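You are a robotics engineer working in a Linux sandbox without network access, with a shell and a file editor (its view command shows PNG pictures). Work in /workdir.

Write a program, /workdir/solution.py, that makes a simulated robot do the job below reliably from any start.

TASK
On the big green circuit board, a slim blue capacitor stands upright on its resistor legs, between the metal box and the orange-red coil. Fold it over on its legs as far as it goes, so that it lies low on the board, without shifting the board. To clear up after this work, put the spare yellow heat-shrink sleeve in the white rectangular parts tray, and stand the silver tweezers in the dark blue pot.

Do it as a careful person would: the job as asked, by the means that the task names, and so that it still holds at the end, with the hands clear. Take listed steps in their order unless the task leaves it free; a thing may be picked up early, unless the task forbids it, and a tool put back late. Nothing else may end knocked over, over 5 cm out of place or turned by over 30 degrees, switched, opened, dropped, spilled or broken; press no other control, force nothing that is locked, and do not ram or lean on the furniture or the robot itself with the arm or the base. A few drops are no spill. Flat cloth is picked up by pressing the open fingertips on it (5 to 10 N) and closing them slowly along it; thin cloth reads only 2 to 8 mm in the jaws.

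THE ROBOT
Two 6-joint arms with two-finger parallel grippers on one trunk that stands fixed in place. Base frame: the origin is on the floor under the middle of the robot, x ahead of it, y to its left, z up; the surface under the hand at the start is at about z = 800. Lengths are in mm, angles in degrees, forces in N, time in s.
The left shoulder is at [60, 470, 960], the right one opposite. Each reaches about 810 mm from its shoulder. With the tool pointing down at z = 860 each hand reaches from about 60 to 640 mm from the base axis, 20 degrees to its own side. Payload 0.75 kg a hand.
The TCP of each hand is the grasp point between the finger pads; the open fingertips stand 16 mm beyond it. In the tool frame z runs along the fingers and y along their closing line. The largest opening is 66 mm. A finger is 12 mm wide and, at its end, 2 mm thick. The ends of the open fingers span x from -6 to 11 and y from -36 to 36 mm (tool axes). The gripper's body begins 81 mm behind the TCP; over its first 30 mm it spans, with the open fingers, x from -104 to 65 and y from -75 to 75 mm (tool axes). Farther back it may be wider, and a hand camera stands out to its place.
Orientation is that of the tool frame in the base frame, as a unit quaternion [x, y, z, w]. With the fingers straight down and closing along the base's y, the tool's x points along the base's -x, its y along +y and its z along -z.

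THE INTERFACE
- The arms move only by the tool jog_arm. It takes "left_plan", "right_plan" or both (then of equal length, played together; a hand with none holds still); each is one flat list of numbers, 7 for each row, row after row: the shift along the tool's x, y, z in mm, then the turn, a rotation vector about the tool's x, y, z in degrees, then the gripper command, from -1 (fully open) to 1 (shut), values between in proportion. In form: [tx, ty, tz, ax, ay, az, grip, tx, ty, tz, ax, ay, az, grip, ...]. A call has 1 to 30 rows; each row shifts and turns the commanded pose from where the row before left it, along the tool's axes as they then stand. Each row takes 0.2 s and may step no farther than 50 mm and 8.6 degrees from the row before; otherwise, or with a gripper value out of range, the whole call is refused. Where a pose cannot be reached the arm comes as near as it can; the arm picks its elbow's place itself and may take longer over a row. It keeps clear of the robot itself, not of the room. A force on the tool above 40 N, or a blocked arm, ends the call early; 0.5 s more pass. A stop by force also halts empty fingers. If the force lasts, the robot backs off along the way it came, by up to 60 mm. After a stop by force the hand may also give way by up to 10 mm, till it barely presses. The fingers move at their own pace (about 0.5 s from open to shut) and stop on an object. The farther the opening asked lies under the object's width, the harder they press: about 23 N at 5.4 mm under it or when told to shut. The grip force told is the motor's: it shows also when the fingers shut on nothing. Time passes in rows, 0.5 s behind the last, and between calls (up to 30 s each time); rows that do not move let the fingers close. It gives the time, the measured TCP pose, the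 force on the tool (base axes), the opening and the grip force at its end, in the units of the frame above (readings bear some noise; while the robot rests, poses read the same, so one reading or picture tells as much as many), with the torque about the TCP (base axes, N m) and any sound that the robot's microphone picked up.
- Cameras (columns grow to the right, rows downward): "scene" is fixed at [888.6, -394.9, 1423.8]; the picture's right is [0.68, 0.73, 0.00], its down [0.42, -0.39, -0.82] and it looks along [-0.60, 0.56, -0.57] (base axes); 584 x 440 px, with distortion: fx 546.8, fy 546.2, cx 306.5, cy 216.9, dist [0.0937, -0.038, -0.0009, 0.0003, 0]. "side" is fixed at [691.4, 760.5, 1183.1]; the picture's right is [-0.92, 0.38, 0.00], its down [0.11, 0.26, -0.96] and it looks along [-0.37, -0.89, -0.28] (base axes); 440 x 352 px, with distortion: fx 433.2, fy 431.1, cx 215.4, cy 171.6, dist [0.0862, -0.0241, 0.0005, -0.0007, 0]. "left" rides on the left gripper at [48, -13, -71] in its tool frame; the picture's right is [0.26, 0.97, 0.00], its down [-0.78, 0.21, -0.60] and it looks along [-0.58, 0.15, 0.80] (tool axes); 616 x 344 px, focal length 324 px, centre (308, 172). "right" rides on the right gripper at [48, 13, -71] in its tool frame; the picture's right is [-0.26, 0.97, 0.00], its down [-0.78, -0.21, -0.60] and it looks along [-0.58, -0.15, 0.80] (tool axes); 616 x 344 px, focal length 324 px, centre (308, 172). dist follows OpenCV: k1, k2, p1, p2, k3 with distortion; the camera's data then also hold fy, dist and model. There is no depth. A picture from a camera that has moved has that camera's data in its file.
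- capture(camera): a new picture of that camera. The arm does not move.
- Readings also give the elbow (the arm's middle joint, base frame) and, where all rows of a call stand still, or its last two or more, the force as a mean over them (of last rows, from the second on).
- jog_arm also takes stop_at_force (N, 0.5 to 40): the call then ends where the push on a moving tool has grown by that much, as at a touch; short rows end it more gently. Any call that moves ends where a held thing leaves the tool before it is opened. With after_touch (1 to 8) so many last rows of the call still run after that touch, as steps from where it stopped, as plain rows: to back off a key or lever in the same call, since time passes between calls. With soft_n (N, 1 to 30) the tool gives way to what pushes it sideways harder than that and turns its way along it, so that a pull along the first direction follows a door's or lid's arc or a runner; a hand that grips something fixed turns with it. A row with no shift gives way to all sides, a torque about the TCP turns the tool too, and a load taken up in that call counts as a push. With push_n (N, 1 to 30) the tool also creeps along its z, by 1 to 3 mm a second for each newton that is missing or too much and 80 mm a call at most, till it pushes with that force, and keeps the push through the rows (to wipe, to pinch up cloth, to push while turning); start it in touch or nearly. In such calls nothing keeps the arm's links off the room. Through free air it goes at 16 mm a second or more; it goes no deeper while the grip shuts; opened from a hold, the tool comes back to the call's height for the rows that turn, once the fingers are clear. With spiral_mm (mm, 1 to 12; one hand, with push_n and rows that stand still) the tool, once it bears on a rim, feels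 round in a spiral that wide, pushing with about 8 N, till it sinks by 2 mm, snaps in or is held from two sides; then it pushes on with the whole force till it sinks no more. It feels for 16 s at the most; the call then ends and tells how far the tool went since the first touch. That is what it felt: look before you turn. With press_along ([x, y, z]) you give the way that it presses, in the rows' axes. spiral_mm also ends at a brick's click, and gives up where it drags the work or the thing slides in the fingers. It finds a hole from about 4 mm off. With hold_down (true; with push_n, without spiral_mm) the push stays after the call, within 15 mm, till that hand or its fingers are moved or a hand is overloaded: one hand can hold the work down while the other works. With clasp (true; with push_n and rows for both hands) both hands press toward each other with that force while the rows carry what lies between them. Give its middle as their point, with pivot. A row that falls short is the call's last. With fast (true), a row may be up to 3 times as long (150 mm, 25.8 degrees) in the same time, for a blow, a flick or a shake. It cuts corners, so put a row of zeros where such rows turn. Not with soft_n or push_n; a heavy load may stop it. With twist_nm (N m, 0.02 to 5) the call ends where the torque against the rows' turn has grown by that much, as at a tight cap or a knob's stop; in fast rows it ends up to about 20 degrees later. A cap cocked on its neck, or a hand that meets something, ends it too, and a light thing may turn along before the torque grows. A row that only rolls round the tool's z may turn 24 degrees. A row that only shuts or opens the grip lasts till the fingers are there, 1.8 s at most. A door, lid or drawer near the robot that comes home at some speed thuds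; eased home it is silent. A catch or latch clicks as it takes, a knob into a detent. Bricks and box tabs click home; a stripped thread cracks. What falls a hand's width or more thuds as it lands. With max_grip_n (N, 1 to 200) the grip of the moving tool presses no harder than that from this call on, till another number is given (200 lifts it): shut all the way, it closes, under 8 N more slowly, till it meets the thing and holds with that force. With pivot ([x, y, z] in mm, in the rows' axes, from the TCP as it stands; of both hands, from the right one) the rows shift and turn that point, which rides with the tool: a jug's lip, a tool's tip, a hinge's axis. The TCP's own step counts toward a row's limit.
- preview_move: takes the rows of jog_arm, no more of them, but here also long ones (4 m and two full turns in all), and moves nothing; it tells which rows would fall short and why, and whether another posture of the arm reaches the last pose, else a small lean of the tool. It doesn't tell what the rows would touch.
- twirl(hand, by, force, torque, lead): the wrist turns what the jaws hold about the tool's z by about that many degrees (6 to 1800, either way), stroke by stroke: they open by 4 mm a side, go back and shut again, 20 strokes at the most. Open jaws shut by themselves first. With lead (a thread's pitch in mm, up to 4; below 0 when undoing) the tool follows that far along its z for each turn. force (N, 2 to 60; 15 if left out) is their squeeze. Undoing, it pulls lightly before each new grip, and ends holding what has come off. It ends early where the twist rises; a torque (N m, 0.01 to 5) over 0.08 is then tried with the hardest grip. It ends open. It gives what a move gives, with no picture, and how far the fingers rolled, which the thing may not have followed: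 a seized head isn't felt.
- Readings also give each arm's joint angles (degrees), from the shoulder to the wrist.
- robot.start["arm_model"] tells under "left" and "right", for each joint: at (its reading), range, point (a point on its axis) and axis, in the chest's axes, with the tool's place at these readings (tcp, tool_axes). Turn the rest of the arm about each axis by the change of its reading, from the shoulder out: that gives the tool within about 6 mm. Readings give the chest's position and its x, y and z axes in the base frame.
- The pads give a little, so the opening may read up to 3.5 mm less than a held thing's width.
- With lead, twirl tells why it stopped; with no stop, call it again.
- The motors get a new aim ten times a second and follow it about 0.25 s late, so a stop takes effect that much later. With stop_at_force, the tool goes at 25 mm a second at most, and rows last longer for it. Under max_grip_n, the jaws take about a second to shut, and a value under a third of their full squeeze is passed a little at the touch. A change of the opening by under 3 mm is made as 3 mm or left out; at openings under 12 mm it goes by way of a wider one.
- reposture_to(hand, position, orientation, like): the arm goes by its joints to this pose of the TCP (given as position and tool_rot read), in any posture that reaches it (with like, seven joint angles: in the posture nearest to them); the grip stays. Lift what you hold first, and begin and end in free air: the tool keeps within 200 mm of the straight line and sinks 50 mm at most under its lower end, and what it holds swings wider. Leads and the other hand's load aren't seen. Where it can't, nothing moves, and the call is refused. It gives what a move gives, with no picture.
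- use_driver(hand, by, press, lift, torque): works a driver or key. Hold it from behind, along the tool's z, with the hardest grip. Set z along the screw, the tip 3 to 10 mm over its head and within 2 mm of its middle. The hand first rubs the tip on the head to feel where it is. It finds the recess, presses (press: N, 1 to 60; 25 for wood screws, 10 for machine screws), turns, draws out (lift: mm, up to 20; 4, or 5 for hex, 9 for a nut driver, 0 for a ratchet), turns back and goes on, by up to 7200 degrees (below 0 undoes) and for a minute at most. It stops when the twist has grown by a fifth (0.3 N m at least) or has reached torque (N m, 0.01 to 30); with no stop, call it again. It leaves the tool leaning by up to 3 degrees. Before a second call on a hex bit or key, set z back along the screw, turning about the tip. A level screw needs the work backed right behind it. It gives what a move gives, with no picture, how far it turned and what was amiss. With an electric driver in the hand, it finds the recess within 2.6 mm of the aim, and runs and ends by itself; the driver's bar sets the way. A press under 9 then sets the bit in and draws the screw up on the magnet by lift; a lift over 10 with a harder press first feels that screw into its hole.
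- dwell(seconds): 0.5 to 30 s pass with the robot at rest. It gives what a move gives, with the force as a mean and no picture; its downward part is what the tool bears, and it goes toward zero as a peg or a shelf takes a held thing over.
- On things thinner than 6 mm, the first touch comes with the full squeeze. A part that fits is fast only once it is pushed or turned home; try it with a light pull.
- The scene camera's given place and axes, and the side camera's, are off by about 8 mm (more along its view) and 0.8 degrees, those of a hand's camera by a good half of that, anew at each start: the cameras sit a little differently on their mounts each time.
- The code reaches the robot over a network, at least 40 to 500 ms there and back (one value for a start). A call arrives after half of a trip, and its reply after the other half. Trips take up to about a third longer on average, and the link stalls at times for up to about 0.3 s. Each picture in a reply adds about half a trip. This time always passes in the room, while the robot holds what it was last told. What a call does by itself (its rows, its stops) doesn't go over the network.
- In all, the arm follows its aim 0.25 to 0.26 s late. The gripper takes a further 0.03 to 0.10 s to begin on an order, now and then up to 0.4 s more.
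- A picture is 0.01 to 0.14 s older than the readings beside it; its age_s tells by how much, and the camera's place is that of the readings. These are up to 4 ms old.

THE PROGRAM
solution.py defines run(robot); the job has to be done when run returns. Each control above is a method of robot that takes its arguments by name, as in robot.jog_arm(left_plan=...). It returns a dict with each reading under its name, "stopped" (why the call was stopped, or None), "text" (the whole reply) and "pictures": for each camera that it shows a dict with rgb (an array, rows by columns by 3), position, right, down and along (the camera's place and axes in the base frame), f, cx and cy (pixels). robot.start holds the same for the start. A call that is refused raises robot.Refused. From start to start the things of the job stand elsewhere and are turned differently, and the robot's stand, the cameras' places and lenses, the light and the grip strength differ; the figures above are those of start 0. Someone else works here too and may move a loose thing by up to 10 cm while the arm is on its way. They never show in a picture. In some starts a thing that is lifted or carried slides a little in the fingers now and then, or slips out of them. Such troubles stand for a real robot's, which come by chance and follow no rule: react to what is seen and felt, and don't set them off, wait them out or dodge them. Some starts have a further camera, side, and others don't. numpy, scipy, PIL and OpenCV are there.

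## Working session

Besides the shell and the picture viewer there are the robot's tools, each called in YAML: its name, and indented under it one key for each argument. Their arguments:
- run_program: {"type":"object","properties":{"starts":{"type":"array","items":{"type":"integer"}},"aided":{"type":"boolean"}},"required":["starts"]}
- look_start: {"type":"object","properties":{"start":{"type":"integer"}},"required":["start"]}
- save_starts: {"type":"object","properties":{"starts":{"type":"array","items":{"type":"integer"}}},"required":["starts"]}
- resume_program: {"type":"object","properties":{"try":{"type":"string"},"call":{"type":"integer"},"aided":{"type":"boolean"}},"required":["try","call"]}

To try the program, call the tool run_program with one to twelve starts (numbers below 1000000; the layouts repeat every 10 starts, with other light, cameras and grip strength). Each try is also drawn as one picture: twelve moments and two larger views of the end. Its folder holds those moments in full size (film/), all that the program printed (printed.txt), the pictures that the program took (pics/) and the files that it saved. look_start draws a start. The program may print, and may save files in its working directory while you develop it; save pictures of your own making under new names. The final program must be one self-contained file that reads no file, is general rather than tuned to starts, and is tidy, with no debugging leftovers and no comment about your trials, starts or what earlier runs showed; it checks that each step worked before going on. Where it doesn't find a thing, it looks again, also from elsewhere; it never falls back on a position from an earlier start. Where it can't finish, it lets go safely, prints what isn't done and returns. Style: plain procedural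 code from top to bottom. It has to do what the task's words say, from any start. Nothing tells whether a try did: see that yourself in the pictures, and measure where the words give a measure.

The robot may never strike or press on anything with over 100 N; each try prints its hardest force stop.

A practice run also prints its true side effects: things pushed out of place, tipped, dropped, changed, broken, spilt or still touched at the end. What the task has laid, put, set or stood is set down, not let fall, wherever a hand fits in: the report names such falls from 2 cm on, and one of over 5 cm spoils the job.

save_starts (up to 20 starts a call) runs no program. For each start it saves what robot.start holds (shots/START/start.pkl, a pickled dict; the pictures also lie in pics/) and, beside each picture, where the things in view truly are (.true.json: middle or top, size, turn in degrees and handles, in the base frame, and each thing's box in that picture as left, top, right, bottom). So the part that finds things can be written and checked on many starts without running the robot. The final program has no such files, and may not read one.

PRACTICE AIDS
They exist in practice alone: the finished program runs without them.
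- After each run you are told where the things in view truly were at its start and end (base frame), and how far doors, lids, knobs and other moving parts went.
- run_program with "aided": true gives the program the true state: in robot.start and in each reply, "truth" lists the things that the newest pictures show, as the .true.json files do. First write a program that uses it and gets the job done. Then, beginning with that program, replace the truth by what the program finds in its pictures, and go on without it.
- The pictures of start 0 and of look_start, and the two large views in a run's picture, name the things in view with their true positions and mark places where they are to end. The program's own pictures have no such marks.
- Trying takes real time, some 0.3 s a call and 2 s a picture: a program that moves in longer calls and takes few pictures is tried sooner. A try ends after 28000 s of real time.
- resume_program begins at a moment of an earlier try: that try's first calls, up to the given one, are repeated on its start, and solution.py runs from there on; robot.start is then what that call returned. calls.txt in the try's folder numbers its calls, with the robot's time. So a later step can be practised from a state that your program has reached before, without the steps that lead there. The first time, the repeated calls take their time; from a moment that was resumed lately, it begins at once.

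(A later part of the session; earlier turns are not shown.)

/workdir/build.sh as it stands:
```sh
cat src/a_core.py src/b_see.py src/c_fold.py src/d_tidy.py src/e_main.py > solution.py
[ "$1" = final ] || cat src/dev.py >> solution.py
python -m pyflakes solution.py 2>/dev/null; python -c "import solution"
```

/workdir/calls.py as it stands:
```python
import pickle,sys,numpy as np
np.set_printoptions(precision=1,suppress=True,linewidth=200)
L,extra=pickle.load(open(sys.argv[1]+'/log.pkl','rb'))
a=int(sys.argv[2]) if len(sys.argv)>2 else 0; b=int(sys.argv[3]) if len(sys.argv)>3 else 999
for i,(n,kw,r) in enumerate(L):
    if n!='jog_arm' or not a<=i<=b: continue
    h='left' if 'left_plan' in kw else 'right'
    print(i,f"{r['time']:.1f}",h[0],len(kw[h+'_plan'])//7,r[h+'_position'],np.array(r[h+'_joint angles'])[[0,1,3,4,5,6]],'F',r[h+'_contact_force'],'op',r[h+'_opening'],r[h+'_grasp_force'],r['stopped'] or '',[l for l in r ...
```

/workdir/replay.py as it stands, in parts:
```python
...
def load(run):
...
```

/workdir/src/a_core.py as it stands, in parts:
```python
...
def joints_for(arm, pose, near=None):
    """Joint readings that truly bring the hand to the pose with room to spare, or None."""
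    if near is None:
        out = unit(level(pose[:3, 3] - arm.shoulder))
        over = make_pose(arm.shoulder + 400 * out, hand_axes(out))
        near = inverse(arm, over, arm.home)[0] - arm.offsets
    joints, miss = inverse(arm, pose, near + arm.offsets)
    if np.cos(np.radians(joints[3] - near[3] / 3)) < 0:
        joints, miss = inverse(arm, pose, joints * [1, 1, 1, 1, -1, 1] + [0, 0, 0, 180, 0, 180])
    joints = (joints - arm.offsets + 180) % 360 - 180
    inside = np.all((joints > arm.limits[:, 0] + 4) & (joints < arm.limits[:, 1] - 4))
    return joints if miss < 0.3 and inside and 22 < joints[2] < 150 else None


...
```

```bash
cd /workdir && sed -i 's/and 22 < joints\[2\] < 150 else/and 22 < joints[2] < 156 else/' src/a_core.py && sh build.sh
```

```text
(no output)
```

run_program:
  starts: [4,8,9,12,17]
  aided: true

```text
start 4: the program ran to its end; ended at 284 s after 126 calls; force stops 1, the hardest at 40 N; side effects: none; picture: runs/023_start4/film.png
truly, at the start (base frame, mm): upright blue capacitor middle [663.0, 211.0, 824.0], turned to -0.0 degrees (shut 0.0, open 68.0); wide heat-shrink sleeve middle [410.0, 320.0, 803.0], turned -90.0 degrees; white parts tray top [380.0, 200.0, 803.0], turned -90.0 degrees; curved tweezers middle [363.0, 93.0, 801.0], turned 153.0 degrees; tool pot middle [357.0, -18.0, 840.0], turned 47.0 degrees; tweezers leaf middle [363.0, 93.0, 805.0], turned to 5.0 degrees (shut 5.0, open 0.0); cement resistor middle [362.0, 200.0, 806.0], turned -96.0 degrees; two-amp ceramic fuse middle [410.0, 186.0, 806.0], turned -70.0 degrees; cement resistor middle [386.0, 200.0, 806.0], turned -82.0 degrees; white parts tray middle [380.0, 200.0, 807.0], turned -90.0 degrees; wide heat-shrink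 sleeve middle [534.0, -22.0, 805.0], turned -80.0 degrees; one-amp ceramic fuse middle [416.0, 216.0, 806.0], turned -90.0 degrees; thin heat-shrink sleeve middle [538.0, 48.0, 803.0], turned -70.0 degrees; solid-core audio wire middle [581.0, -72.0, 803.0], turned -90.0 degrees; test cartridge middle [546.0, -190.0, 809.0], turned -90.0 degrees; processor chip middle [600.0, 58.0, 811.0], turned -90.0 degrees
truly, at the end (base frame, mm): upright blue capacitor middle [680.0, 211.0, 813.0], turned to 67.8 degrees (shut 0.0, open 68.0); wide heat-shrink sleeve middle [347.0, 216.0, 806.0], turned 169.0 degrees; white parts tray top [380.0, 200.0, 803.0], turned -90.0 degrees; curved tweezers middle [361.0, -27.0, 851.0], turned -64.0 degrees; tool pot middle [357.0, -18.0, 840.0], turned 47.0 degrees; flux brush middle [559.0, 445.0, 807.0], turned -28.0 degrees; one-amp ceramic fuse middle [416.0, 216.0, 806.0], turned -90.0 degrees; cement resistor middle [362.0, 200.0, 806.0], turned -96.0 degrees; cement resistor middle [386.0, 200.0, 806.0], turned -82.0 degrees; white parts tray middle [380.0, 200.0, 807.0], turned -90.0 degrees; block battery middle [593.0, -515.0, 808.0], turned 105.0 degrees; red test lead middle [547.0, -638.0, 806.0]; two-amp ceramic fuse middle [410.0, 186.0, 806.0], turned -70.0 degrees; solvent dish middle [650.0, 485.0, 815.0], turned -90.0 degrees; iron cord middle [599.0, -350.0, 806.0]; black test lead middle [579.0, -650.0, 809.0]
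truly, parts that move: upright blue capacitor turns from 0 (shut) to 68 (open) degrees: -0 at the start, -0 to 68 on the way, 67.8 at the end; tweezers leaf turns from 5 (shut) to 0 (open) degrees: 5 at the start, 4.9 to 5 on the way, 5 at the end; phase trimmer wheel turns from -130 (shut) to 130 (open) degrees: -0 at the start, -0 to -0 on the way, 0 at the end; hue trimmer wheel turns from -130 (shut) to 130 (open) degrees: -0 at the start, -0 to -0 on the way, 0 at the end; channel switch slides from 0 (shut) to 5 (open) mm: 0 at the start, 0 to 0 on the way, 0 at the end; board power switch slides from 0 (shut) to 6 (open) mm: 0 at the start, 0 to 0 on the way, 0 at the end; reset button slides from 0 (shut) to 2 (open) mm: -0 at the start, -0 to -0 on the way, -0 at the end
4 STOP right stopped in row 3 (right hand): the force on the tool passed its limit 
42 rest True [0.5 1.1 5.3]
49 behind True [1.5 0.5 0.6]
51 end [-6.3 -0.5 -4.4]
62 angle 67.5 (67.8, [663.0, 207.0])
Done: fold the capacitor over
81 picked True 6.3 ('z 800.6', array([1.2, 3.6]), 0)
Done: put the sleeve in the tray
113 picked True 7.6 ('z 801.1', array([-34.4,  18.4]), 0)
113 sink left 1007 988 1007
116 pot seen 0.96 0.95
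123 sink left 1014 991 1007
126 in pot True ([361.0, -27.0, 851.0], 51)
Done: stand the tweezers in the pot

start 8: the program ran to its end; ended at 339 s after 135 calls; force stops 0; side effects: none; picture: runs/023_start8/film.png
truly, at the start (base frame, mm): upright blue capacitor middle [663.0, 161.0, 824.0], turned to -0.0 degrees (shut 0.0, open 68.0); wide heat-shrink sleeve middle [410.0, 270.0, 803.0], turned -90.0 degrees; white parts tray top [380.0, 150.0, 803.0], turned -90.0 degrees; curved tweezers middle [316.0, 3.0, 801.0], turned -100.0 degrees; tool pot middle [438.0, -191.0, 840.0], turned -26.0 degrees; cement resistor middle [362.0, 150.0, 806.0], turned -96.0 degrees; cement resistor middle [386.0, 150.0, 806.0], turned -82.0 degrees; white parts tray middle [380.0, 150.0, 807.0], turned -90.0 degrees; one-amp ceramic fuse middle [416.0, 166.0, 806.0], turned -90.0 degrees; two-amp ceramic fuse middle [410.0, 136.0, 806.0], turned -70.0 degrees; tweezers leaf middle [316.0, 3.0, 805.0], turned to 5.0 degrees (shut 5.0, open 0.0); video chip middle [609.0, 172.0, 811.0], turned -90.0 degrees; flux brush middle [559.0, 395.0, 807.0], turned -28.0 degrees; thin heat-shrink sleeve middle [516.0, -32.0, 803.0], turned -125.0 degrees; fine heat-shrink sleeve middle [510.0, -2.0, 803.0], turned -15.0 degrees; wide heat-shrink sleeve middle [534.0, -72.0, 805.0], turned -80.0 degrees
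truly, at the end (base frame, mm): upright blue capacitor middle [680.0, 160.0, 813.0], turned to 67.9 degrees (shut 0.0, open 68.0); wide heat-shrink sleeve middle [346.0, 165.0, 806.0], turned 167.0 degrees; white parts tray top [378.0, 150.0, 803.0], turned -90.0 degrees; curved tweezers middle [439.0, -179.0, 851.0], turned 59.0 degrees; tool pot middle [439.0, -189.0, 840.0], turned -24.0 degrees; flux brush middle [559.0, 395.0, 807.0], turned -28.0 degrees; tweezers leaf middle [440.0, -182.0, 852.0], turned to 5.0 degrees (shut 5.0, open 0.0); iron cord middle [599.0, -400.0, 806.0]; block battery middle [593.0, -566.0, 808.0], turned 105.0 degrees; red test lead middle [546.0, -688.0, 806.0]; one-amp ceramic fuse middle [415.0, 166.0, 806.0], turned -90.0 degrees; cement resistor middle [361.0, 150.0, 806.0], turned -96.0 degrees; test cartridge middle [546.0, -241.0, 809.0], turned -90.0 degrees; cement resistor middle [385.0, 150.0, 806.0], turned -82.0 degrees; white parts tray middle [378.0, 150.0, 807.0], turned -90.0 degrees; solvent dish middle [650.0, 435.0, 815.0], turned -90.0 degrees
truly, parts that move: upright blue capacitor turns from 0 (shut) to 68 (open) degrees: -0 at the start, -0 to 68 on the way, 67.9 at the end; tweezers leaf turns from 5 (shut) to 0 (open) degrees: 5 at the start, 5 to 5 on the way, 5 at the end; phase trimmer wheel turns from -130 (shut) to 130 (open) degrees: -0 at the start, -0 to -0 on the way, -0 at the end; hue trimmer wheel turns from -130 (shut) to 130 (open) degrees: -0 at the start, -0 to -0 on the way, -0 at the end; channel switch slides from 0 (shut) to 5 (open) mm: 0 at the start, 0 to 0 on the way, 0 at the end; board power switch slides from 0 (shut) to 6 (open) mm: 0 at the start, 0 to 0 on the way, 0 at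 the end; reset button slides from 0 (shut) to 2 (open) mm: -0 at the start, -0 to -0 on the way, -0 at the end
40 rest True [-1.4 -0.7  2.9]
47 behind True [-0.4  1.6  0.5]
49 end [-6.  -4.4 -5.9]
60 angle 67.0 (67.9, [663.0, 156.0])
Done: fold the capacitor over
79 picked True 6.1 ('z 799.3', array([-0.3, -0.1]), 0)
Done: put the sleeve in the tray
101 unfinished the left hand is badly placed for the tweezers and the pot
121 picked True 7.1 ('z 798.7', array([ -4.6, -38.7]), 0)
121 sink right 1007 985 1007
124 pot seen 0.96 0.95
127 STOP right stopped in row 7 (right hand): the held thing left the tool; the comma
132 sink right 1014 989 1007
135 in pot True ([439.0, -179.0, 851.0], 60)
Done: stand the tweezers in the pot

start 9: the program ran to its end; ended at 293 s after 123 calls; force stops 0; side effects: none; picture: runs/023_start9/film.png
truly, at the start (base frame, mm): upright blue capacitor middle [663.0, 161.0, 824.0], turned to -0.0 degrees (shut 0.0, open 68.0); wide heat-shrink sleeve middle [410.0, 270.0, 803.0], turned -90.0 degrees; white parts tray top [380.0, 150.0, 803.0], turned -90.0 degrees; curved tweezers middle [471.0, 101.0, 801.0], turned -95.0 degrees; tool pot middle [434.0, -123.0, 840.0], turned 92.0 degrees; cement resistor middle [362.0, 150.0, 806.0], turned -96.0 degrees; cement resistor middle [386.0, 150.0, 806.0], turned -82.0 degrees; white parts tray middle [380.0, 150.0, 807.0], turned -90.0 degrees; one-amp ceramic fuse middle [416.0, 166.0, 806.0], turned -90.0 degrees; two-amp ceramic fuse middle [410.0, 136.0, 806.0], turned -70.0 degrees; tweezers leaf middle [471.0, 101.0, 805.0], turned to 5.0 degrees (shut 5.0, open 0.0); fine heat-shrink sleeve middle [510.0, -2.0, 803.0], turned -15.0 degrees; thin heat-shrink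 sleeve middle [516.0, -32.0, 803.0], turned -125.0 degrees; wide heat-shrink sleeve middle [534.0, -72.0, 805.0], turned -80.0 degrees; thin heat-shrink sleeve middle [538.0, -2.0, 803.0], turned -70.0 degrees; flux brush middle [559.0, 395.0, 807.0], turned -28.0 degrees
truly, at the end (base frame, mm): upright blue capacitor middle [679.0, 161.0, 813.0], turned to 68.0 degrees (shut 0.0, open 68.0); wide heat-shrink sleeve middle [345.0, 163.0, 806.0], turned 168.0 degrees; white parts tray top [380.0, 150.0, 803.0], turned -90.0 degrees; curved tweezers middle [450.0, -147.0, 862.0], turned 126.0 degrees; tool pot middle [434.0, -123.0, 840.0], turned 92.0 degrees; flux brush middle [559.0, 395.0, 807.0], turned -28.0 degrees; iron cord middle [599.0, -400.0, 806.0]; block battery middle [593.0, -565.0, 808.0], turned 105.0 degrees; tweezers leaf middle [448.0, -144.0, 863.0], turned to 5.0 degrees (shut 5.0, open 0.0); one-amp ceramic fuse middle [416.0, 166.0, 806.0], turned -90.0 degrees; red test lead middle [547.0, -688.0, 806.0]; cement resistor middle [362.0, 150.0, 806.0], turned -96.0 degrees; cement resistor middle [386.0, 150.0, 806.0], turned -82.0 degrees; white parts tray middle [380.0, 150.0, 807.0], turned -90.0 degrees; test cartridge middle [546.0, -240.0, 809.0], turned -90.0 degrees; solvent dish middle [650.0, 435.0, 815.0], turned -90.0 degrees
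truly, parts that move: upright blue capacitor turns from 0 (shut) to 68 (open) degrees: -0 at the start, -0 to 68 on the way, 68 at the end; tweezers leaf turns from 5 (shut) to 0 (open) degrees: 5 at the start, 4.8 to 5 on the way, 5 at the end; phase trimmer wheel turns from -130 (shut) to 130 (open) degrees: -0 at the start, -0 to -0 on the way, -0 at the end; hue trimmer wheel turns from -130 (shut) to 130 (open) degrees: -0 at the start, -0 to -0 on the way, -0 at the end; channel switch slides from 0 (shut) to 5 (open) mm: 0 at the start, 0 to 0 on the way, 0 at the end; board power switch slides from 0 (shut) to 6 (open) mm: 0 at the start, 0 to 0.1 on the way, 0 at the end; reset button slides from 0 (shut) to 2 (open) mm: -0 at the start, -0 to -0 on the way, -0 at the end
40 rest True [ 1.6 -0.8  1.9]
47 behind True [-0.1  0.2 -2.1]
49 end [-7.5 -3.  -7.5]
60 angle 68.0 (68.0, [662.0, 157.0])
Done: fold the capacitor over
79 picked True 6.1 ('z 799.1', array([ 0.6, -1.4]), 0)
Done: put the sleeve in the tray
109 picked True 3.4 ('z 799.1', array([ 3.6, 38.6]), 0)
112 pot seen 0.96 0.96
123 in pot True ([450.0, -147.0, 862.0], 72)
Done: stand the tweezers in the pot

start 12: the program ran to its end; ended at 354 s after 136 calls; force stops 0; side effects: none; picture: runs/023_start12/film.png
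truly, at the start (base frame, mm): upright blue capacitor middle [663.0, 111.0, 824.0], turned to -0.0 degrees (shut 0.0, open 68.0); wide heat-shrink sleeve middle [410.0, 220.0, 803.0], turned -90.0 degrees; white parts tray top [380.0, 100.0, 803.0], turned -90.0 degrees; curved tweezers middle [403.0, -45.0, 801.0], turned 18.0 degrees; tool pot middle [406.0, -245.0, 840.0], turned -177.0 degrees; tweezers leaf middle [404.0, -45.0, 805.0], turned to 5.0 degrees (shut 5.0, open 0.0); cement resistor middle [362.0, 100.0, 806.0], turned -96.0 degrees; cement resistor middle [386.0, 100.0, 806.0], turned -82.0 degrees; white parts tray middle [380.0, 100.0, 807.0], turned -90.0 degrees; one-amp ceramic fuse middle [416.0, 116.0, 806.0], turned -90.0 degrees; two-amp ceramic fuse middle [410.0, 86.0, 806.0], turned -70.0 degrees; wide heat-shrink sleeve middle [534.0, -122.0, 805.0], turned -80.0 degrees; thin heat-shrink sleeve middle [538.0, -52.0, 803.0], turned -70.0 degrees; processor chip middle [599.0, -42.0, 811.0], turned -90.0 degrees; solid-core audio wire middle [580.0, -172.0, 803.0], turned -90.0 degrees; board power switch middle [612.0, -94.0, 816.0], slid to 0.0 (shut 0.0, open 6.0)
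truly, at the end (base frame, mm): upright blue capacitor middle [680.0, 111.0, 813.0], turned to 68.0 degrees (shut 0.0, open 68.0); wide heat-shrink sleeve middle [352.0, 113.0, 806.0], turned 163.0 degrees; white parts tray top [382.0, 98.0, 803.0], turned -90.0 degrees; curved tweezers middle [422.0, -247.0, 849.0], turned 8.0 degrees; tool pot middle [415.0, -244.0, 840.0], turned -178.0 degrees; tweezers leaf middle [423.0, -251.0, 849.0], turned to 5.0 degrees (shut 5.0, open 0.0); iron cord middle [599.0, -450.0, 806.0]; test cartridge middle [546.0, -290.0, 809.0], turned -90.0 degrees; flux brush middle [559.0, 345.0, 807.0], turned -28.0 degrees; block battery middle [593.0, -616.0, 808.0], turned 105.0 degrees; red test lead middle [546.0, -738.0, 806.0]; wand cable middle [648.0, 539.0, 807.0]; solvent dish middle [650.0, 385.0, 815.0], turned -90.0 degrees; soldering iron middle [722.0, -470.0, 840.0], turned -90.0 degrees; block battery middle [668.0, -585.0, 808.0], turned 80.0 degrees; video upgrade board middle [618.0, -250.0, 804.0], turned -90.0 degrees
truly, parts that move: upright blue capacitor turns from 0 (shut) to 68 (open) degrees: -0 at the start, -0 to 68 on the way, 68 at the end; tweezers leaf turns from 5 (shut) to 0 (open) degrees: 5 at the start, 4.9 to 5 on the way, 5 at the end; board power switch slides from 0 (shut) to 6 (open) mm: 0 at the start, 0 to 0 on the way, 0 at the end; phase trimmer wheel turns from -130 (shut) to 130 (open) degrees: -0 at the start, -0 to -0 on the way, -0 at the end; hue trimmer wheel turns from -130 (shut) to 130 (open) degrees: -0 at the start, -0 to -0 on the way, -0 at the end; channel switch slides from 0 (shut) to 5 (open) mm: 0 at the start, 0 to 0 on the way, 0 at the end; reset button slides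 from 0 (shut) to 2 (open) mm: -0 at the start, -0 to -0 on the way, -0 at the end
40 rest True [ 0.5 -0.1  5.5]
48 behind True [ 0.9  0.1 -4.1]
50 end [-6.9 -2.7 -3.7]
62 angle 68.0 (68.0, [663.0, 107.0])
Done: fold the capacitor over
81 picked True 6.2 ('z 800.3', array([1.2, 1.9]), 0)
Done: put the sleeve in the tray
103 unfinished the left hand is badly placed for the tweezers and the pot
120 picked True 7.4 ('z 802.1', array([36.6, 14.2]), 0)
120 sink right 1007 985 1007
121 STOP right ["right hand out of reach, approached as far as the arm can: row 21 (row 21: the arm can't take that pose from t"]
121 sink right 1007 985 1007
123 pot seen 0.93 0.93
127 STOP right stopped in row 5 (right hand): the held thing left the tool; the comma
133 sink right 1011 987 1007
136 in pot True ([422.0, -247.0, 849.0], 97)
Done: stand the tweezers in the pot

start 17: the program ran to its end; ended at 785 s after 315 calls; force stops 0; side effects: none; picture: runs/023_start17/film.png
truly, at the start (base frame, mm): upright blue capacitor middle [663.0, 111.0, 824.0], turned to -0.0 degrees (shut 0.0, open 68.0); wide heat-shrink sleeve middle [410.0, 220.0, 803.0], turned -90.0 degrees; white parts tray top [380.0, 100.0, 803.0], turned -90.0 degrees; curved tweezers middle [299.0, 35.0, 801.0], turned 91.0 degrees; tool pot middle [348.0, -247.0, 840.0], turned 53.0 degrees; tweezers leaf middle [299.0, 35.0, 805.0], turned to 5.0 degrees (shut 5.0, open 0.0); cement resistor middle [362.0, 100.0, 806.0], turned -96.0 degrees; cement resistor middle [386.0, 100.0, 806.0], turned -82.0 degrees; white parts tray middle [380.0, 100.0, 807.0], turned -90.0 degrees; one-amp ceramic fuse middle [416.0, 116.0, 806.0], turned -90.0 degrees; two-amp ceramic fuse middle [410.0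, 86.0, 806.0], turned -70.0 degrees; wide heat-shrink sleeve middle [534.0, -122.0, 805.0], turned -80.0 degrees; thin heat-shrink sleeve middle [538.0, -52.0, 803.0], turned -70.0 degrees; solid-core audio wire middle [580.0, -172.0, 803.0], turned -90.0 degrees; processor chip middle [599.0, -42.0, 811.0], turned -90.0 degrees; video chip middle [609.0, 122.0, 811.0], turned -90.0 degrees
truly, at the end (base frame, mm): upright blue capacitor middle [679.0, 110.0, 813.0], turned to 68.0 degrees (shut 0.0, open 68.0); wide heat-shrink sleeve middle [343.0, 82.0, 806.0], turned -169.0 degrees; white parts tray top [378.0, 98.0, 803.0], turned -90.0 degrees; curved tweezers middle [235.0, 35.0, 801.0], turned 91.0 degrees; tool pot middle [348.0, -247.0, 840.0], turned 53.0 degrees; iron cord middle [599.0, -450.0, 806.0]; flux brush middle [559.0, 345.0, 807.0], turned -28.0 degrees; test cartridge middle [545.0, -291.0, 809.0], turned -90.0 degrees; block battery middle [593.0, -616.0, 808.0], turned 105.0 degrees; wand cable middle [648.0, 539.0, 807.0]; solvent dish middle [650.0, 385.0, 815.0], turned -90.0 degrees; red test lead middle [546.0, -738.0, 806.0]; block battery middle [668.0, -585.0, 808.0], turned 80.0 degrees; soldering iron middle [722.0, -470.0, 840.0], turned -90.0 degrees
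truly, parts that move: upright blue capacitor turns from 0 (shut) to 68 (open) degrees: -0 at the start, -0 to 68 on the way, 68 at the end; tweezers leaf turns from 5 (shut) to 0 (open) degrees: 5 at the start, 5 to 5 on the way, 5 at the end; phase trimmer wheel turns from -130 (shut) to 130 (open) degrees: -0 at the start, -0 to -0 on the way, -0 at the end; hue trimmer wheel turns from -130 (shut) to 130 (open) degrees: -0 at the start, -0 to -0 on the way, -0 at the end; channel switch slides from 0 (shut) to 5 (open) mm: 0 at the start, 0 to 0 on the way, 0 at the end; board power switch slides from 0 (shut) to 6 (open) mm: 0 at the start, 0 to 0 on the way, 0 at the end; reset button slides from 0 (shut) to 2 (open) mm: -0 at the start, -0 to -0 on the way, -0 at the end
40 rest True [ 1.6 -0.9  2.7]
48 behind True [1.1 0.8 0.1]
50 end [-7.1 -3.6 -6.6]
62 angle 69.0 (68.0, [662.0, 106.0])
Done: fold the capacitor over
81 picked True 6.2 ('z 798.8', array([-0.3,  1.3]), 0)
Done: put the sleeve in the tray
103 unfinished the left hand is badly placed for the tweezers and the pot
113 handier namespace(place=array([256.,  42., 802.]), along=array([ 0., -1.,  0.]), length=121.0, width=10.0)
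123 picked True 7.2 ('z 800.2', array([ -3. , -18.7]), 0)
148 picked True 7.0 ('z 800.3', array([-1.7, 39.4]), 0)
148 unfinished the right hand cannot reach [ 357. -235. 1007.]
167 unfinished the left hand is badly placed for the tweezers and the pot
184 picked True 6.8 ('z 800.3', array([-4.9, 40.8]), 0)
184 unfinished the right hand cannot reach [ 357. -234. 1009.]
203 unfinished the left hand is badly placed for the tweezers and the pot
222 picked True 7.0 ('z 800.3', array([-3.6, 39. ]), 0)
222 unfinished the right hand cannot reach [ 357. -235. 1007.]
241 unfinished the left hand is badly placed for the tweezers and the pot
258 picked True 7.0 ('z 800.1', array([-4.2, 40.9]), 0)
258 unfinished the right hand cannot reach [ 358. -234. 1009.]
277 unfinished the left hand is badly placed for the tweezers and the pot
294 picked True 6.5 ('z 800.3', array([-3.1, 42.4]), 0)
294 unfinished the right hand cannot reach [ 358. -233. 1010.]
315 unfinished the left hand is badly placed for the tweezers and the pot
Not done: stand the tweezers in the pot (the left hand is badly placed for the tweezers and the pot)
```

```bash
cd /workdir && python calls.py runs/023_start8 120 133 | cut -c1-330; python calls.py runs/023_start12 119 134 | cut -c1-420;  python calls.py runs/023_start4 3 5 | cut -c1-420; python calls.py runs/023_start9 107 121 | cut -c1-330
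```

```text
120 299.4 r 7 [315.4, -39.8, 848.1] [ 59.9  36.9  75.9  -1.7  68.4 156.8] F [0.1, 0.8, -7.9] op 7.1 33.1  
121 306.2 r 30 [460.6, -172.8, 1006.4] [ 36.4   3.7 106.9   1.1  25.3  -5.1] F [12.6, 11.1, -0.8] op 7.1 33.2  
122 309.5 r 11 [435.9, -187.1, 1013.3] [ 36.6   2.5 135.9  -1.4 -42.8  -2.2] F [12.5, 7.0, -6.1] op 7.1 33.3  
124 312.2 r 5 [434.6, -184.5, 1005.8] [ 36.9   3.5 136.   -1.3 -43.1  -3.4] F [0.9, 0.2, 7.5] op 7.1 32.7  
125 316.0 r 15 [456.4, -169.5, 918.8] [ 36.6  14.8 128.8  -2.6 -31.7  -2.1] F [-10.6, -5.4, 4.1] op 7.1 33.1  
126 318.4 r 7 [456.9, -169.6, 896.3] [ 36.6  18.2 128.7  -2.3 -33.7  -2.1] F [0.8, -0.5, -2.9] op 0.0 25.2 stopped in row 7 (right hand): the held thing left the tool; the commanded pose is now the measured one 
127 320.0 r 4 [458.2, -169.3, 898.0] [ 36.8  18.4 128.7  -1.1 -34.8  -3.6] F [-0.4, -2.9, 5.2] op 0.0 24.3  
128 321.2 r 2 [458.4, -168.9, 899.0] [ 36.9  18.4 128.7  -0.6 -35.2  -3.8] F [4.8, 1.6, 3.9] op 0.0 24.4  
129 322.9 r 3 [458.1, -169.1, 899.8] [ 37.   18.5 128.9  -0.3 -35.8  -4. ] F [3.3, 0.9, 5.6] op 26.0 0.0  
130 326.5 r 14 [413.9, -202.0, 1014.1] [ 36.5  -1.8 141.2  -2.1 -43.6  -2.8] F [8.9, 8.9, -6.2] op 26.0 0.0  
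131 328.1 r 3 [413.6, -201.8, 1015.5] [ 36.5  -1.9 141.3  -2.2 -43.9  -2.8] F [8.4, 8.3, -4.7] op 66.0 0.2  
132 331.3 r 12 [441.2, -187.2, 1022.6] [36.8  4.5 96.5 -0.6 49.9 -4.4] F [-11.6, -7.6, -3.7] op 66.0 0.0  
133 334.7 r 13 [322.6, -233.3, 1048.7] [42.7 -0.5 92.8 -1.1 88.7  2. ] F [4.9, 1.8, -5.4] op 66.0 0.0  
119 309.5 r 17 [434.0, -28.0, 839.3] [50.3 53.  47.3 -1.5 77.2 30.7] F [-8.6, -11.0, 0.2] op 7.4 23.9  
120 314.9 r 29 [424.4, -221.0, 1010.6] [ 34.3  -9.  129.5   9.6   0.7 -11.3] F [14.1, 8.7, 0.4] op 6.6 23.9  ["right hand out of reach, approached as far as the arm can: row 21 (row 21: the arm can't take that pose from this posture; short by 2.0 mm and 5.0 degrees)"]
121 320.2 r 22 [384.5, -239.3, 1032.2] [ 34.2  -9.7 150.3  -3.2 -50.   -0.1] F [11.4, 9.2, -5.5] op 6.6 24.4  
123 323.2 r 6 [384.0, -238.1, 1030.5] [ 34.8  -9.2 150.4  -2.1 -50.9  -0.3] F [1.9, 0.6, 6.8] op 6.6 23.3  
124 325.4 r 6 [387.9, -240.4, 1025.1] [ 34.3  -8.4 150.2  -2.  -50.5  -0.5] F [-10.1, -7.2, -0.2] op 6.6 24.2  
125 329.2 r 15 [414.4, -223.2, 928.8] [ 34.5   6.7 143.9  -1.2 -42.8  -1.1] F [-9.4, -8.0, 2.8] op 6.6 24.4  
126 331.4 r 6 [413.8, -221.7, 915.1] [ 34.5   9.4 143.9  -1.8 -44.8  -0.8] F [-0.5, -0.1, 2.4] op 0.0 17.4 stopped in row 5 (right hand): the held thing left the tool; the commanded pose is now the measured one 
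127 333.1 r 4 [414.0, -221.9, 906.7] [ 34.5  11.1 143.8  -1.6 -46.2  -0.7] F [-7.1, -3.5, 10.4] op 0.0 17.4  
128 334.7 r 4 [413.8, -221.0, 905.1] [ 34.5  11.7 143.8  -1.8 -46.8  -0.7] F [-5.7, -3.2, 11.1] op 0.0 18.2  
129 336.0 r 2 [413.8, -220.6, 903.5] [ 34.7  12.  143.8  -1.5 -47.2  -0.7] F [1.1, -0.2, 9.7] op 0.0 18.0  
130 337.6 r 3 [413.3, -220.4, 902.1] [ 34.7  12.2 143.8  -1.5 -47.3  -0.7] F [-0.3, 0.5, 7.7] op 25.9 0.0  
131 341.2 r 14 [366.1, -252.2, 1025.4] [ 34.6 -13.6 154.7  -1.9 -49.1  -0.7] F [11.0, 11.2, -4.8] op 26.0 0.1  
132 342.9 r 3 [366.2, -254.3, 1025.7] [ 34.8 -13.7 154.8  -1.  -49.4  -1.3] F [11.5, 4.8, -6.2] op 66.0 0.0  
133 346.3 r 12 [408.2, -239.3, 1024.6] [ 34.1  -7.6 111.6  -1.8  43.5  -0.5] F [-12.2, -7.3, -5.8] op 66.0 0.0  
134 349.7 r 13 [282.2, -276.9, 1054.8] [ 41.9 -14.5 106.7  -1.3  84.4   6.1] F [3.7, 2.1, -6.8] op 66.0 0.2  
3 1.5 r 30 [288.3, -17.2, 1082.9] [ 63.2  35.2  33.    0.2 109.8  63. ] F [-10.4, -19.9, -10.5] op 65.9 0.0 stopped in row 3 (right hand): the force on the tool passed its limit at 40 N (the readings are from after the stop); the commanded pose is now the measured one ['stops so far: 1, the hardest at 40 N']
4 8.1 r 30 [322.2, -470.5, 1053.0] [ -0.4 -17.9 110.    0.3  88.5  -0.2] F [14.8, 0.4, 7.1] op 65.9 0.0  ['stops so far: 1, the hardest at 40 N']
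5 11.7 l 15 [458.2, 194.7, 1052.9] [34.6 26.8 53.3  0.1 99.9  5.4] F [-14.5, 9.6, -6.5] op 65.9 0.0  ['stops so far: 1, the hardest at 40 N']
107 249.4 l 3 [474.2, 146.7, 816.9] [ 37.7  44.2  68.6   0.8  68.  124.7] F [-14.1, 11.5, 2.9] op 3.4 33.3  
108 251.3 l 6 [473.8, 146.5, 845.8] [ 37.8  42.1  66.8   0.7  72.2 124.8] F [-1.1, 0.9, -8.5] op 3.4 33.0  
109 258.0 l 30 [398.1, -58.4, 1019.8] [57.3 38.3 44.7  0.4 68.   2.4] F [-5.0, 8.6, -0.6] op 3.2 32.3  
110 262.5 l 19 [437.8, -118.5, 1015.2] [ 57.3  37.4  77.9   0.1 -19.7   2.3] F [12.2, -18.9, -4.1] op 3.2 33.0  
112 264.9 l 5 [437.4, -117.9, 1010.1] [ 57.3  37.7  78.5   0.3 -20.9   1.9] F [2.2, -1.9, 5.0] op 3.2 32.5  
113 268.4 l 14 [450.8, -140.3, 915.4] [ 57.4  49.5  67.9   0.4 -11.    2.2] F [-12.3, 18.0, 4.3] op 3.1 32.6  
114 270.1 l 5 [452.8, -142.2, 910.1] [ 57.4  50.7  67.1   1.3 -12.2   1.5] F [-8.8, 15.7, 8.4] op 3.1 33.0  
115 271.7 l 5 [453.8, -143.3, 909.5] [ 57.4  51.1  66.8   1.4 -12.6   1.4] F [-10.0, 14.9, 7.5] op 3.1 32.8  
116 272.8 l 2 [453.9, -143.4, 909.4] [ 57.4  51.1  66.8   1.5 -12.6   1.2] F [-6.3, 10.0, 3.4] op 3.1 32.6  
117 274.3 l 3 [453.8, -143.6, 909.7] [ 57.4  51.1  66.7   1.1 -12.7   1.6] F [-4.5, 5.0, 4.6] op 26.1 0.0  
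118 277.3 l 12 [426.0, -96.8, 1016.7] [ 57.4  32.9  85.9   1.8 -23.4   0.8] F [12.6, -17.5, -4.4] op 26.1 0.0  
119 278.8 l 3 [424.4, -97.8, 1016.9] [ 57.4  32.8  85.9   0.6 -23.5   1.9] F [7.9, -12.4, -5.3] op 66.1 0.1  
120 282.7 l 16 [401.3, -59.2, 1021.9] [57.4 38.5 44.3 -0.6 67.6  3.2] F [-1.4, 2.7, 2.5] op 66.1 0.1  
121 286.6 l 16 [332.4, -19.0, 1000.9] [61.2 32.5 54.9 -0.8 78.5  5.9] F [13.4, -22.6, 5.0] op 66.1 0.1  
```

View /workdir/runs/023_start12/film.png

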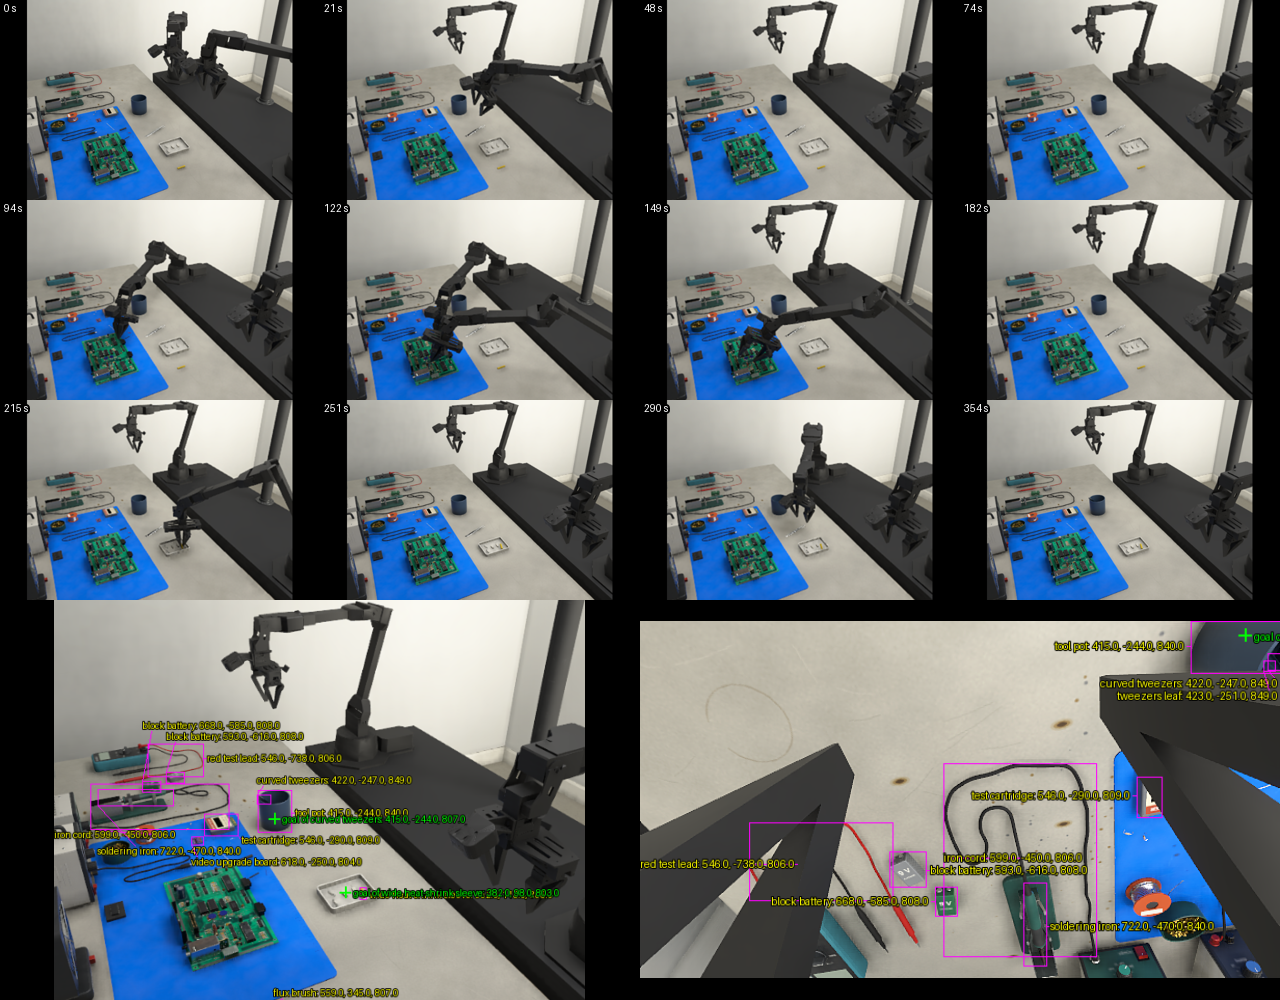

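```bash
cd /workdir && sed -n 120,130p runs/023_start8/calls.txt | cut -c1-120; python - <<'E'
import pickle
for run in ('023_start8','023_start4','023_start9','023_start12'):
    L,N=pickle.load(open(f'runs/{run}/log.pkl','rb'))
    for i,(n,kw,r) in enumerate(L):
        if i>105 and n=='capture':
            for t in r['truth']:
                if 'curved' in t['name']: print(run,i,kw,{k:v for k,v in t.items() if k not in('name','box')})
E
cat > solution.py <<'E'
import numpy as np
from scipy.spatial.transform import Rotation
def show(robot,tag,r):
    T=robot.capture(camera='scene')['truth']
    t=[(t['centre'],t['tilt'],t.get('yaw')) for t in T if 'curved' in t['name']]
    p=[t['centre'] for t in T if 'pot' in t['name']]
    print(tag,r['right_position'],r['right_contact_force'],r['right_opening'],t,p,r['stopped'] or '')
def run(robot):
    r=robot.start
    R=Rotation.from_quat(r['right_tool_rot']).as_matrix()
    d=R.T@np.array([0,0,-1.])
    show(robot,'start',r)
    for i in range(14):
        r=robot.jog_arm(right_plan=[*map(float,2*d),0,0,0,1]+[0,0,0,0,0,0,1])
        show(robot,i,r)
        if r['stopped']: break
E
```

```text
120 299.4 s jog_arm
121 306.2 s jog_arm
122 309.5 s jog_arm
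123 309.8 s capture
124 312.2 s jog_arm
125 316.0 s jog_arm
126 318.4 s jog_arm
127 320.0 s jog_arm
128 321.2 s jog_arm
129 322.9 s jog_arm
130 326.5 s jog_arm
023_start8 106 {'camera': 'right'} {'centre': [316.0, 3.0, 801.0], 'size': [121.0, 10.0, 2.0], 'yaw': -100.0, 'tilt': 0, 'foot_top_z': [800.0, 802.0]}
023_start8 108 {'camera': 'right'} {'centre': [316.0, 3.0, 801.0], 'size': [121.0, 10.0, 2.0], 'yaw': -100.0, 'tilt': 0, 'foot_top_z': [800.0, 802.0]}
023_start8 111 {'camera': 'right'} {'centre': [316.0, 3.0, 801.0], 'size': [121.0, 10.0, 2.0], 'yaw': -100.0, 'tilt': 0, 'foot_top_z': [800.0, 802.0]}
023_start8 123 {'camera': 'scene'} {'centre': [445.0, -184.0, 974.0], 'size': [121.0, 10.0, 2.0], 'yaw': 21.0, 'tilt': 86, 'foot_top_z': [913.0, 1034.0]}
023_start8 134 {'camera': 'right'} {'centre': [439.0, -179.0, 851.0], 'size': [121.0, 10.0, 2.0], 'yaw': 59.0, 'tilt': 60, 'foot_top_z': [800.0, 901.0]}
023_start4 115 {'camera': 'scene'} {'centre': [361.0, -24.0, 969.0], 'size': [121.0, 10.0, 2.0], 'yaw': -72.0, 'tilt': 86, 'foot_top_z': [908.0, 1029.0]}
023_start4 125 {'camera': 'left'} {'centre': [361.0, -27.0, 851.0], 'size': [121.0, 10.0, 2.0], 'yaw': -64.0, 'tilt': 51, 'foot_top_z': [803.0, 899.0]}
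023_start9 111 {'camera': 'scene'} {'centre': [439.0, -132.0, 970.0], 'size': [121.0, 10.0, 2.0], 'yaw': 135.0, 'tilt': 86, 'foot_top_z': [909.0, 1030.0]}
023_start9 122 {'camera': 'left'} {'centre': [450.0, -147.0, 862.0], 'size': [121.0, 10.0, 2.0], 'yaw': 126.0, 'tilt': 72, 'foot_top_z': [804.0, 920.0]}
023_start12 106 {'camera': 'scene'} {'centre': [403.0, -45.0, 801.0], 'size': [121.0, 10.0, 2.0], 'yaw': 18.0, 'tilt': 0, 'foot_top_z': [800.0, 802.0]}
023_start12 108 {'camera': 'right'} {'centre': [403.0, -45.0, 801.0], 'size': [121.0, 10.0, 2.0], 'yaw': 18.0, 'tilt': 0, 'foot_top_z': [800.0, 802.0]}
023_start12 110 {'camera': 'right'} {'centre': [403.0, -45.0, 801.0], 'size': [121.0, 10.0, 2.0], 'yaw': 18.0, 'tilt': 0, 'foot_top_z': [800.0, 802.0]}
023_start12 112 {'camera': 'right'} {'centre': [403.0, -45.0, 801.0], 'size': [121.0, 10.0, 2.0], 'yaw': 18.0, 'tilt': 0, 'foot_top_z': [800.0, 802.0]}
023_start12 122 {'camera': 'scene'} {'centre': [416.0, -239.0, 969.0], 'size': [121.0, 10.0, 2.0], 'yaw': -156.0, 'tilt': 91, 'foot_top_z': [909.0, 1030.0]}
023_start12 135 {'camera': 'right'} {'centre': [422.0, -247.0, 849.0], 'size': [121.0, 10.0, 2.0], 'yaw': 8.0, 'tilt': 97, 'foot_top_z': [799.0, 900.0]}
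```

resume_program:
  try: "023_start8"
  call: 125
  aided: true

```text
start 8: the program ran to its end; ended at 332 s after 19 calls; force stops 0; side effects: none; picture: runs/024_start8/film.png
truly, at the start (base frame, mm): upright blue capacitor middle [663.0, 161.0, 824.0], turned to -0.0 degrees (shut 0.0, open 68.0); wide heat-shrink sleeve middle [410.0, 270.0, 803.0], turned -90.0 degrees; white parts tray top [380.0, 150.0, 803.0], turned -90.0 degrees; curved tweezers middle [316.0, 3.0, 801.0], turned -100.0 degrees; tool pot middle [438.0, -191.0, 840.0], turned -26.0 degrees; cement resistor middle [362.0, 150.0, 806.0], turned -96.0 degrees; cement resistor middle [386.0, 150.0, 806.0], turned -82.0 degrees; white parts tray middle [380.0, 150.0, 807.0], turned -90.0 degrees; one-amp ceramic fuse middle [416.0, 166.0, 806.0], turned -90.0 degrees; two-amp ceramic fuse middle [410.0, 136.0, 806.0], turned -70.0 degrees; tweezers leaf middle [316.0, 3.0, 805.0], turned to 5.0 degrees (shut 5.0, open 0.0); video chip middle [609.0, 172.0, 811.0], turned -90.0 degrees; flux brush middle [559.0, 395.0, 807.0], turned -28.0 degrees; thin heat-shrink sleeve middle [516.0, -32.0, 803.0], turned -125.0 degrees; fine heat-shrink sleeve middle [510.0, -2.0, 803.0], turned -15.0 degrees; wide heat-shrink sleeve middle [534.0, -72.0, 805.0], turned -80.0 degrees
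truly, at the end (base frame, mm): upright blue capacitor middle [680.0, 160.0, 813.0], turned to 67.9 degrees (shut 0.0, open 68.0); wide heat-shrink sleeve middle [346.0, 165.0, 806.0], turned 167.0 degrees; white parts tray top [378.0, 150.0, 803.0], turned -90.0 degrees; curved tweezers middle [442.0, -185.0, 849.0], turned 51.0 degrees; tool pot middle [439.0, -190.0, 840.0], turned -26.0 degrees; tweezers leaf middle [445.0, -187.0, 848.0], turned to 5.0 degrees (shut 5.0, open 0.0); test cartridge middle [546.0, -241.0, 809.0], turned -90.0 degrees; wide heat-shrink sleeve middle [534.0, -73.0, 805.0], turned -80.0 degrees; solid-core audio wire middle [580.0, -123.0, 803.0], turned -90.0 degrees; thin heat-shrink sleeve middle [516.0, -33.0, 803.0], turned -125.0 degrees; video upgrade board middle [618.0, -201.0, 804.0], turned -90.0 degrees; fine heat-shrink sleeve middle [510.0, -3.0, 803.0], turned -15.0 degrees; thin heat-shrink sleeve middle [538.0, -3.0, 803.0], turned -70.0 degrees; board power switch middle [612.0, -45.0, 816.0], slid to 0.0 (shut 0.0, open 6.0); barrel plug middle [669.0, -100.0, 807.0], turned -90.0 degrees; reset button middle [649.0, -45.0, 814.0], slid to -0.0 (shut 0.0, open 2.0)
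truly, parts that move: upright blue capacitor turns from 0 (shut) to 68 (open) degrees: -0 at the start, -0 to 68 on the way, 67.9 at the end; tweezers leaf turns from 5 (shut) to 0 (open) degrees: 5 at the start, 5 to 5 on the way, 5 at the end; phase trimmer wheel turns from -130 (shut) to 130 (open) degrees: -0 at the start, -0 to -0 on the way, -0 at the end; hue trimmer wheel turns from -130 (shut) to 130 (open) degrees: -0 at the start, -0 to -0 on the way, -0 at the end; channel switch slides from 0 (shut) to 5 (open) mm: 0 at the start, 0 to 0 on the way, 0 at the end; board power switch slides from 0 (shut) to 6 (open) mm: 0 at the start, 0 to 0 on the way, 0 at the end; reset button slides from 0 (shut) to 2 (open) mm: -0 at the start, -0 to -0 on the way, -0 at the end
start [456.4, -169.5, 918.7] [-9.9, -5.5, 3.6] 7.1 [([456.0, -173.0, 876.0], 70, 36.0)] [[438.0, -191.0, 840.0]] 
0 [456.7, -169.6, 915.7] [-6.9, -5.6, 5.4] 7.1 [([456.0, -173.0, 873.0], 70, 36.0)] [[438.0, -191.0, 840.0]] 
1 [457.0, -169.3, 914.5] [-6.2, -3.6, 6.1] 7.1 [([457.0, -173.0, 872.0], 70, 36.0)] [[438.0, -191.0, 840.0]] 
2 [457.4, -168.9, 912.1] [-4.4, -4.9, 6.7] 7.1 [([457.0, -173.0, 870.0], 70, 36.0)] [[438.0, -191.0, 840.0]] 
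3 [457.8, -168.8, 911.1] [-4.3, -2.7, 6.9] 7.1 [([457.0, -172.0, 869.0], 70, 35.0)] [[438.0, -191.0, 840.0]] 
4 [458.0, -168.4, 909.6] [-1.4, 0.8, 6.8] 7.1 [([458.0, -172.0, 867.0], 70, 35.0)] [[438.0, -191.0, 840.0]] 
5 [458.1, -168.6, 907.6] [0.1, -0.4, 6.8] 7.1 [([458.0, -172.0, 865.0], 70, 35.0)] [[438.0, -191.0, 840.0]] 
6 [458.2, -168.7, 904.8] [0.1, 0.2, 6.9] 7.1 [([458.0, -172.0, 863.0], 70, 35.0)] [[438.0, -191.0, 840.0]] 
7 [458.2, -168.6, 903.6] [-0.6, -1.7, 6.7] 7.1 [([458.0, -172.0, 861.0], 70, 35.0)] [[438.0, -191.0, 840.0]] 
8 [458.5, -168.5, 900.8] [0.1, -0.6, -1.3] 0.0 [([442.0, -185.0, 849.0], 93, 51.0)] [[439.0, -190.0, 840.0]] stopped in row 2 (right hand): the held thing left the tool; the commanded pose is now the measured one
```

```bash
cd /workdir && cat > solution.py <<'E'
import numpy as np
from scipy.spatial.transform import Rotation
def show(robot,tag,r):
    T=robot.capture(camera='scene')['truth']
    t=[(t['centre'],t['tilt'],t.get('yaw')) for t in T if 'curved' in t['name']]
    print(tag,round(r['time'],1),r[H+'_position'],r[H+'_opening'],t,r['stopped'] or '')
    return t[0][0][2] if t else None
def run(robot):
    global H
    r=robot.start
    H='right' if r['right_opening']<20 else 'left'
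    R=Rotation.from_quat(r[H+'_tool_rot']).as_matrix()
    d=R.T@np.array([0,0,-1.])
    z=show(robot,'start',r)
    while z>865.5:
        r=robot.jog_arm(**{H+'_plan':[*map(float,2*d),0,0,0,1]+[0,0,0,0,0,0,1]})
        z=robot.capture(camera='scene')['truth'];z=[t['centre'][2] for t in z if 'curved' in t['name']][0]
    show(robot,'low',r)
    for op in (26,26,26):
        r=robot.jog_arm(**{H+'_plan':[0,0,0,0,0,0,1-op/33]})
        show(robot,op,r)
    r=robot.jog_arm(**{H+'_plan':[*map(float,-5*d+[0,0,-10]),0,0,0,1-op/33]*3})
    show(robot,'back',r)
    for i in range(3): show(robot,'wait',robot.dwell(seconds=15))
E
```

```text
(no output)
```

resume_program:
  try: "023_start8"
  call: 125
  aided: true

```text
start 8: the program ran to its end; ended at 384 s after 30 calls; force stops 0; side effects: none; picture: runs/025_start8/film.png
truly, at the start (base frame, mm): upright blue capacitor middle [663.0, 161.0, 824.0], turned to -0.0 degrees (shut 0.0, open 68.0); wide heat-shrink sleeve middle [410.0, 270.0, 803.0], turned -90.0 degrees; white parts tray top [380.0, 150.0, 803.0], turned -90.0 degrees; curved tweezers middle [316.0, 3.0, 801.0], turned -100.0 degrees; tool pot middle [438.0, -191.0, 840.0], turned -26.0 degrees; cement resistor middle [362.0, 150.0, 806.0], turned -96.0 degrees; cement resistor middle [386.0, 150.0, 806.0], turned -82.0 degrees; white parts tray middle [380.0, 150.0, 807.0], turned -90.0 degrees; one-amp ceramic fuse middle [416.0, 166.0, 806.0], turned -90.0 degrees; two-amp ceramic fuse middle [410.0, 136.0, 806.0], turned -70.0 degrees; tweezers leaf middle [316.0, 3.0, 805.0], turned to 5.0 degrees (shut 5.0, open 0.0); video chip middle [609.0, 172.0, 811.0], turned -90.0 degrees; flux brush middle [559.0,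 395.0, 807.0], turned -28.0 degrees; thin heat-shrink sleeve middle [516.0, -32.0, 803.0], turned -125.0 degrees; fine heat-shrink sleeve middle [510.0, -2.0, 803.0], turned -15.0 degrees; wide heat-shrink sleeve middle [534.0, -72.0, 805.0], turned -80.0 degrees
truly, at the end (base frame, mm): upright blue capacitor middle [680.0, 160.0, 813.0], turned to 67.9 degrees (shut 0.0, open 68.0); wide heat-shrink sleeve middle [346.0, 165.0, 806.0], turned 167.0 degrees; white parts tray top [378.0, 150.0, 803.0], turned -90.0 degrees; curved tweezers middle [443.0, -181.0, 849.0], turned 11.0 degrees; tool pot middle [438.0, -191.0, 840.0], turned -26.0 degrees; tweezers leaf middle [443.0, -185.0, 850.0], turned to 5.0 degrees (shut 5.0, open 0.0); test cartridge middle [546.0, -241.0, 809.0], turned -90.0 degrees; wide heat-shrink sleeve middle [534.0, -73.0, 805.0], turned -80.0 degrees; solid-core audio wire middle [580.0, -123.0, 803.0], turned -90.0 degrees; video upgrade board middle [618.0, -201.0, 804.0], turned -90.0 degrees; thin heat-shrink sleeve middle [538.0, -3.0, 803.0], turned -70.0 degrees; board power switch middle [612.0, -45.0, 816.0], slid to 0.0 (shut 0.0, open 6.0); barrel plug middle [669.0, -100.0, 807.0], turned -90.0 degrees; processor chip middle [599.0, 7.0, 811.0], turned -90.0 degrees; reset button middle [649.0, -45.0, 814.0], slid to -0.0 (shut 0.0, open 2.0); iron cord middle [599.0, -400.0, 806.0]
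truly, parts that move: upright blue capacitor turns from 0 (shut) to 68 (open) degrees: -0 at the start, -0 to 67.9 on the way, 67.9 at the end; tweezers leaf turns from 5 (shut) to 0 (open) degrees: 5 at the start, 5 to 5 on the way, 5 at the end; board power switch slides from 0 (shut) to 6 (open) mm: 0 at the start, 0 to 0 on the way, 0 at the end; reset button slides from 0 (shut) to 2 (open) mm: -0 at the start, -0 to -0 on the way, -0 at the end
start 316.0 [456.4, -169.5, 918.7] 7.1 [([456.0, -173.0, 877.0], 70, 36.0)] 
low 327.6 [458.2, -168.7, 904.8] 7.1 [([458.0, -172.0, 864.0], 70, 35.0)] 
26 329.7 [457.8, -168.5, 904.4] 26.2 [([443.0, -181.0, 849.0], 81, 11.0)] 
26 331.2 [457.9, -168.4, 904.3] 26.2 [([443.0, -181.0, 849.0], 81, 11.0)] 
26 332.6 [457.9, -168.5, 904.1] 26.2 [([443.0, -181.0, 849.0], 81, 11.0)] 
back 334.5 [435.9, -185.3, 916.8] 26.2 [([443.0, -181.0, 849.0], 81, 11.0)] 
wait 350.8 [434.4, -185.9, 918.2] 26.2 [([443.0, -181.0, 849.0], 81, 11.0)] 
wait 367.0 [434.5, -185.7, 920.1] 26.2 [([443.0, -181.0, 849.0], 81, 11.0)] 
wait 383.2 [434.4, -185.7, 921.7] 26.2 [([443.0, -181.0, 849.0], 81, 11.0)]
```

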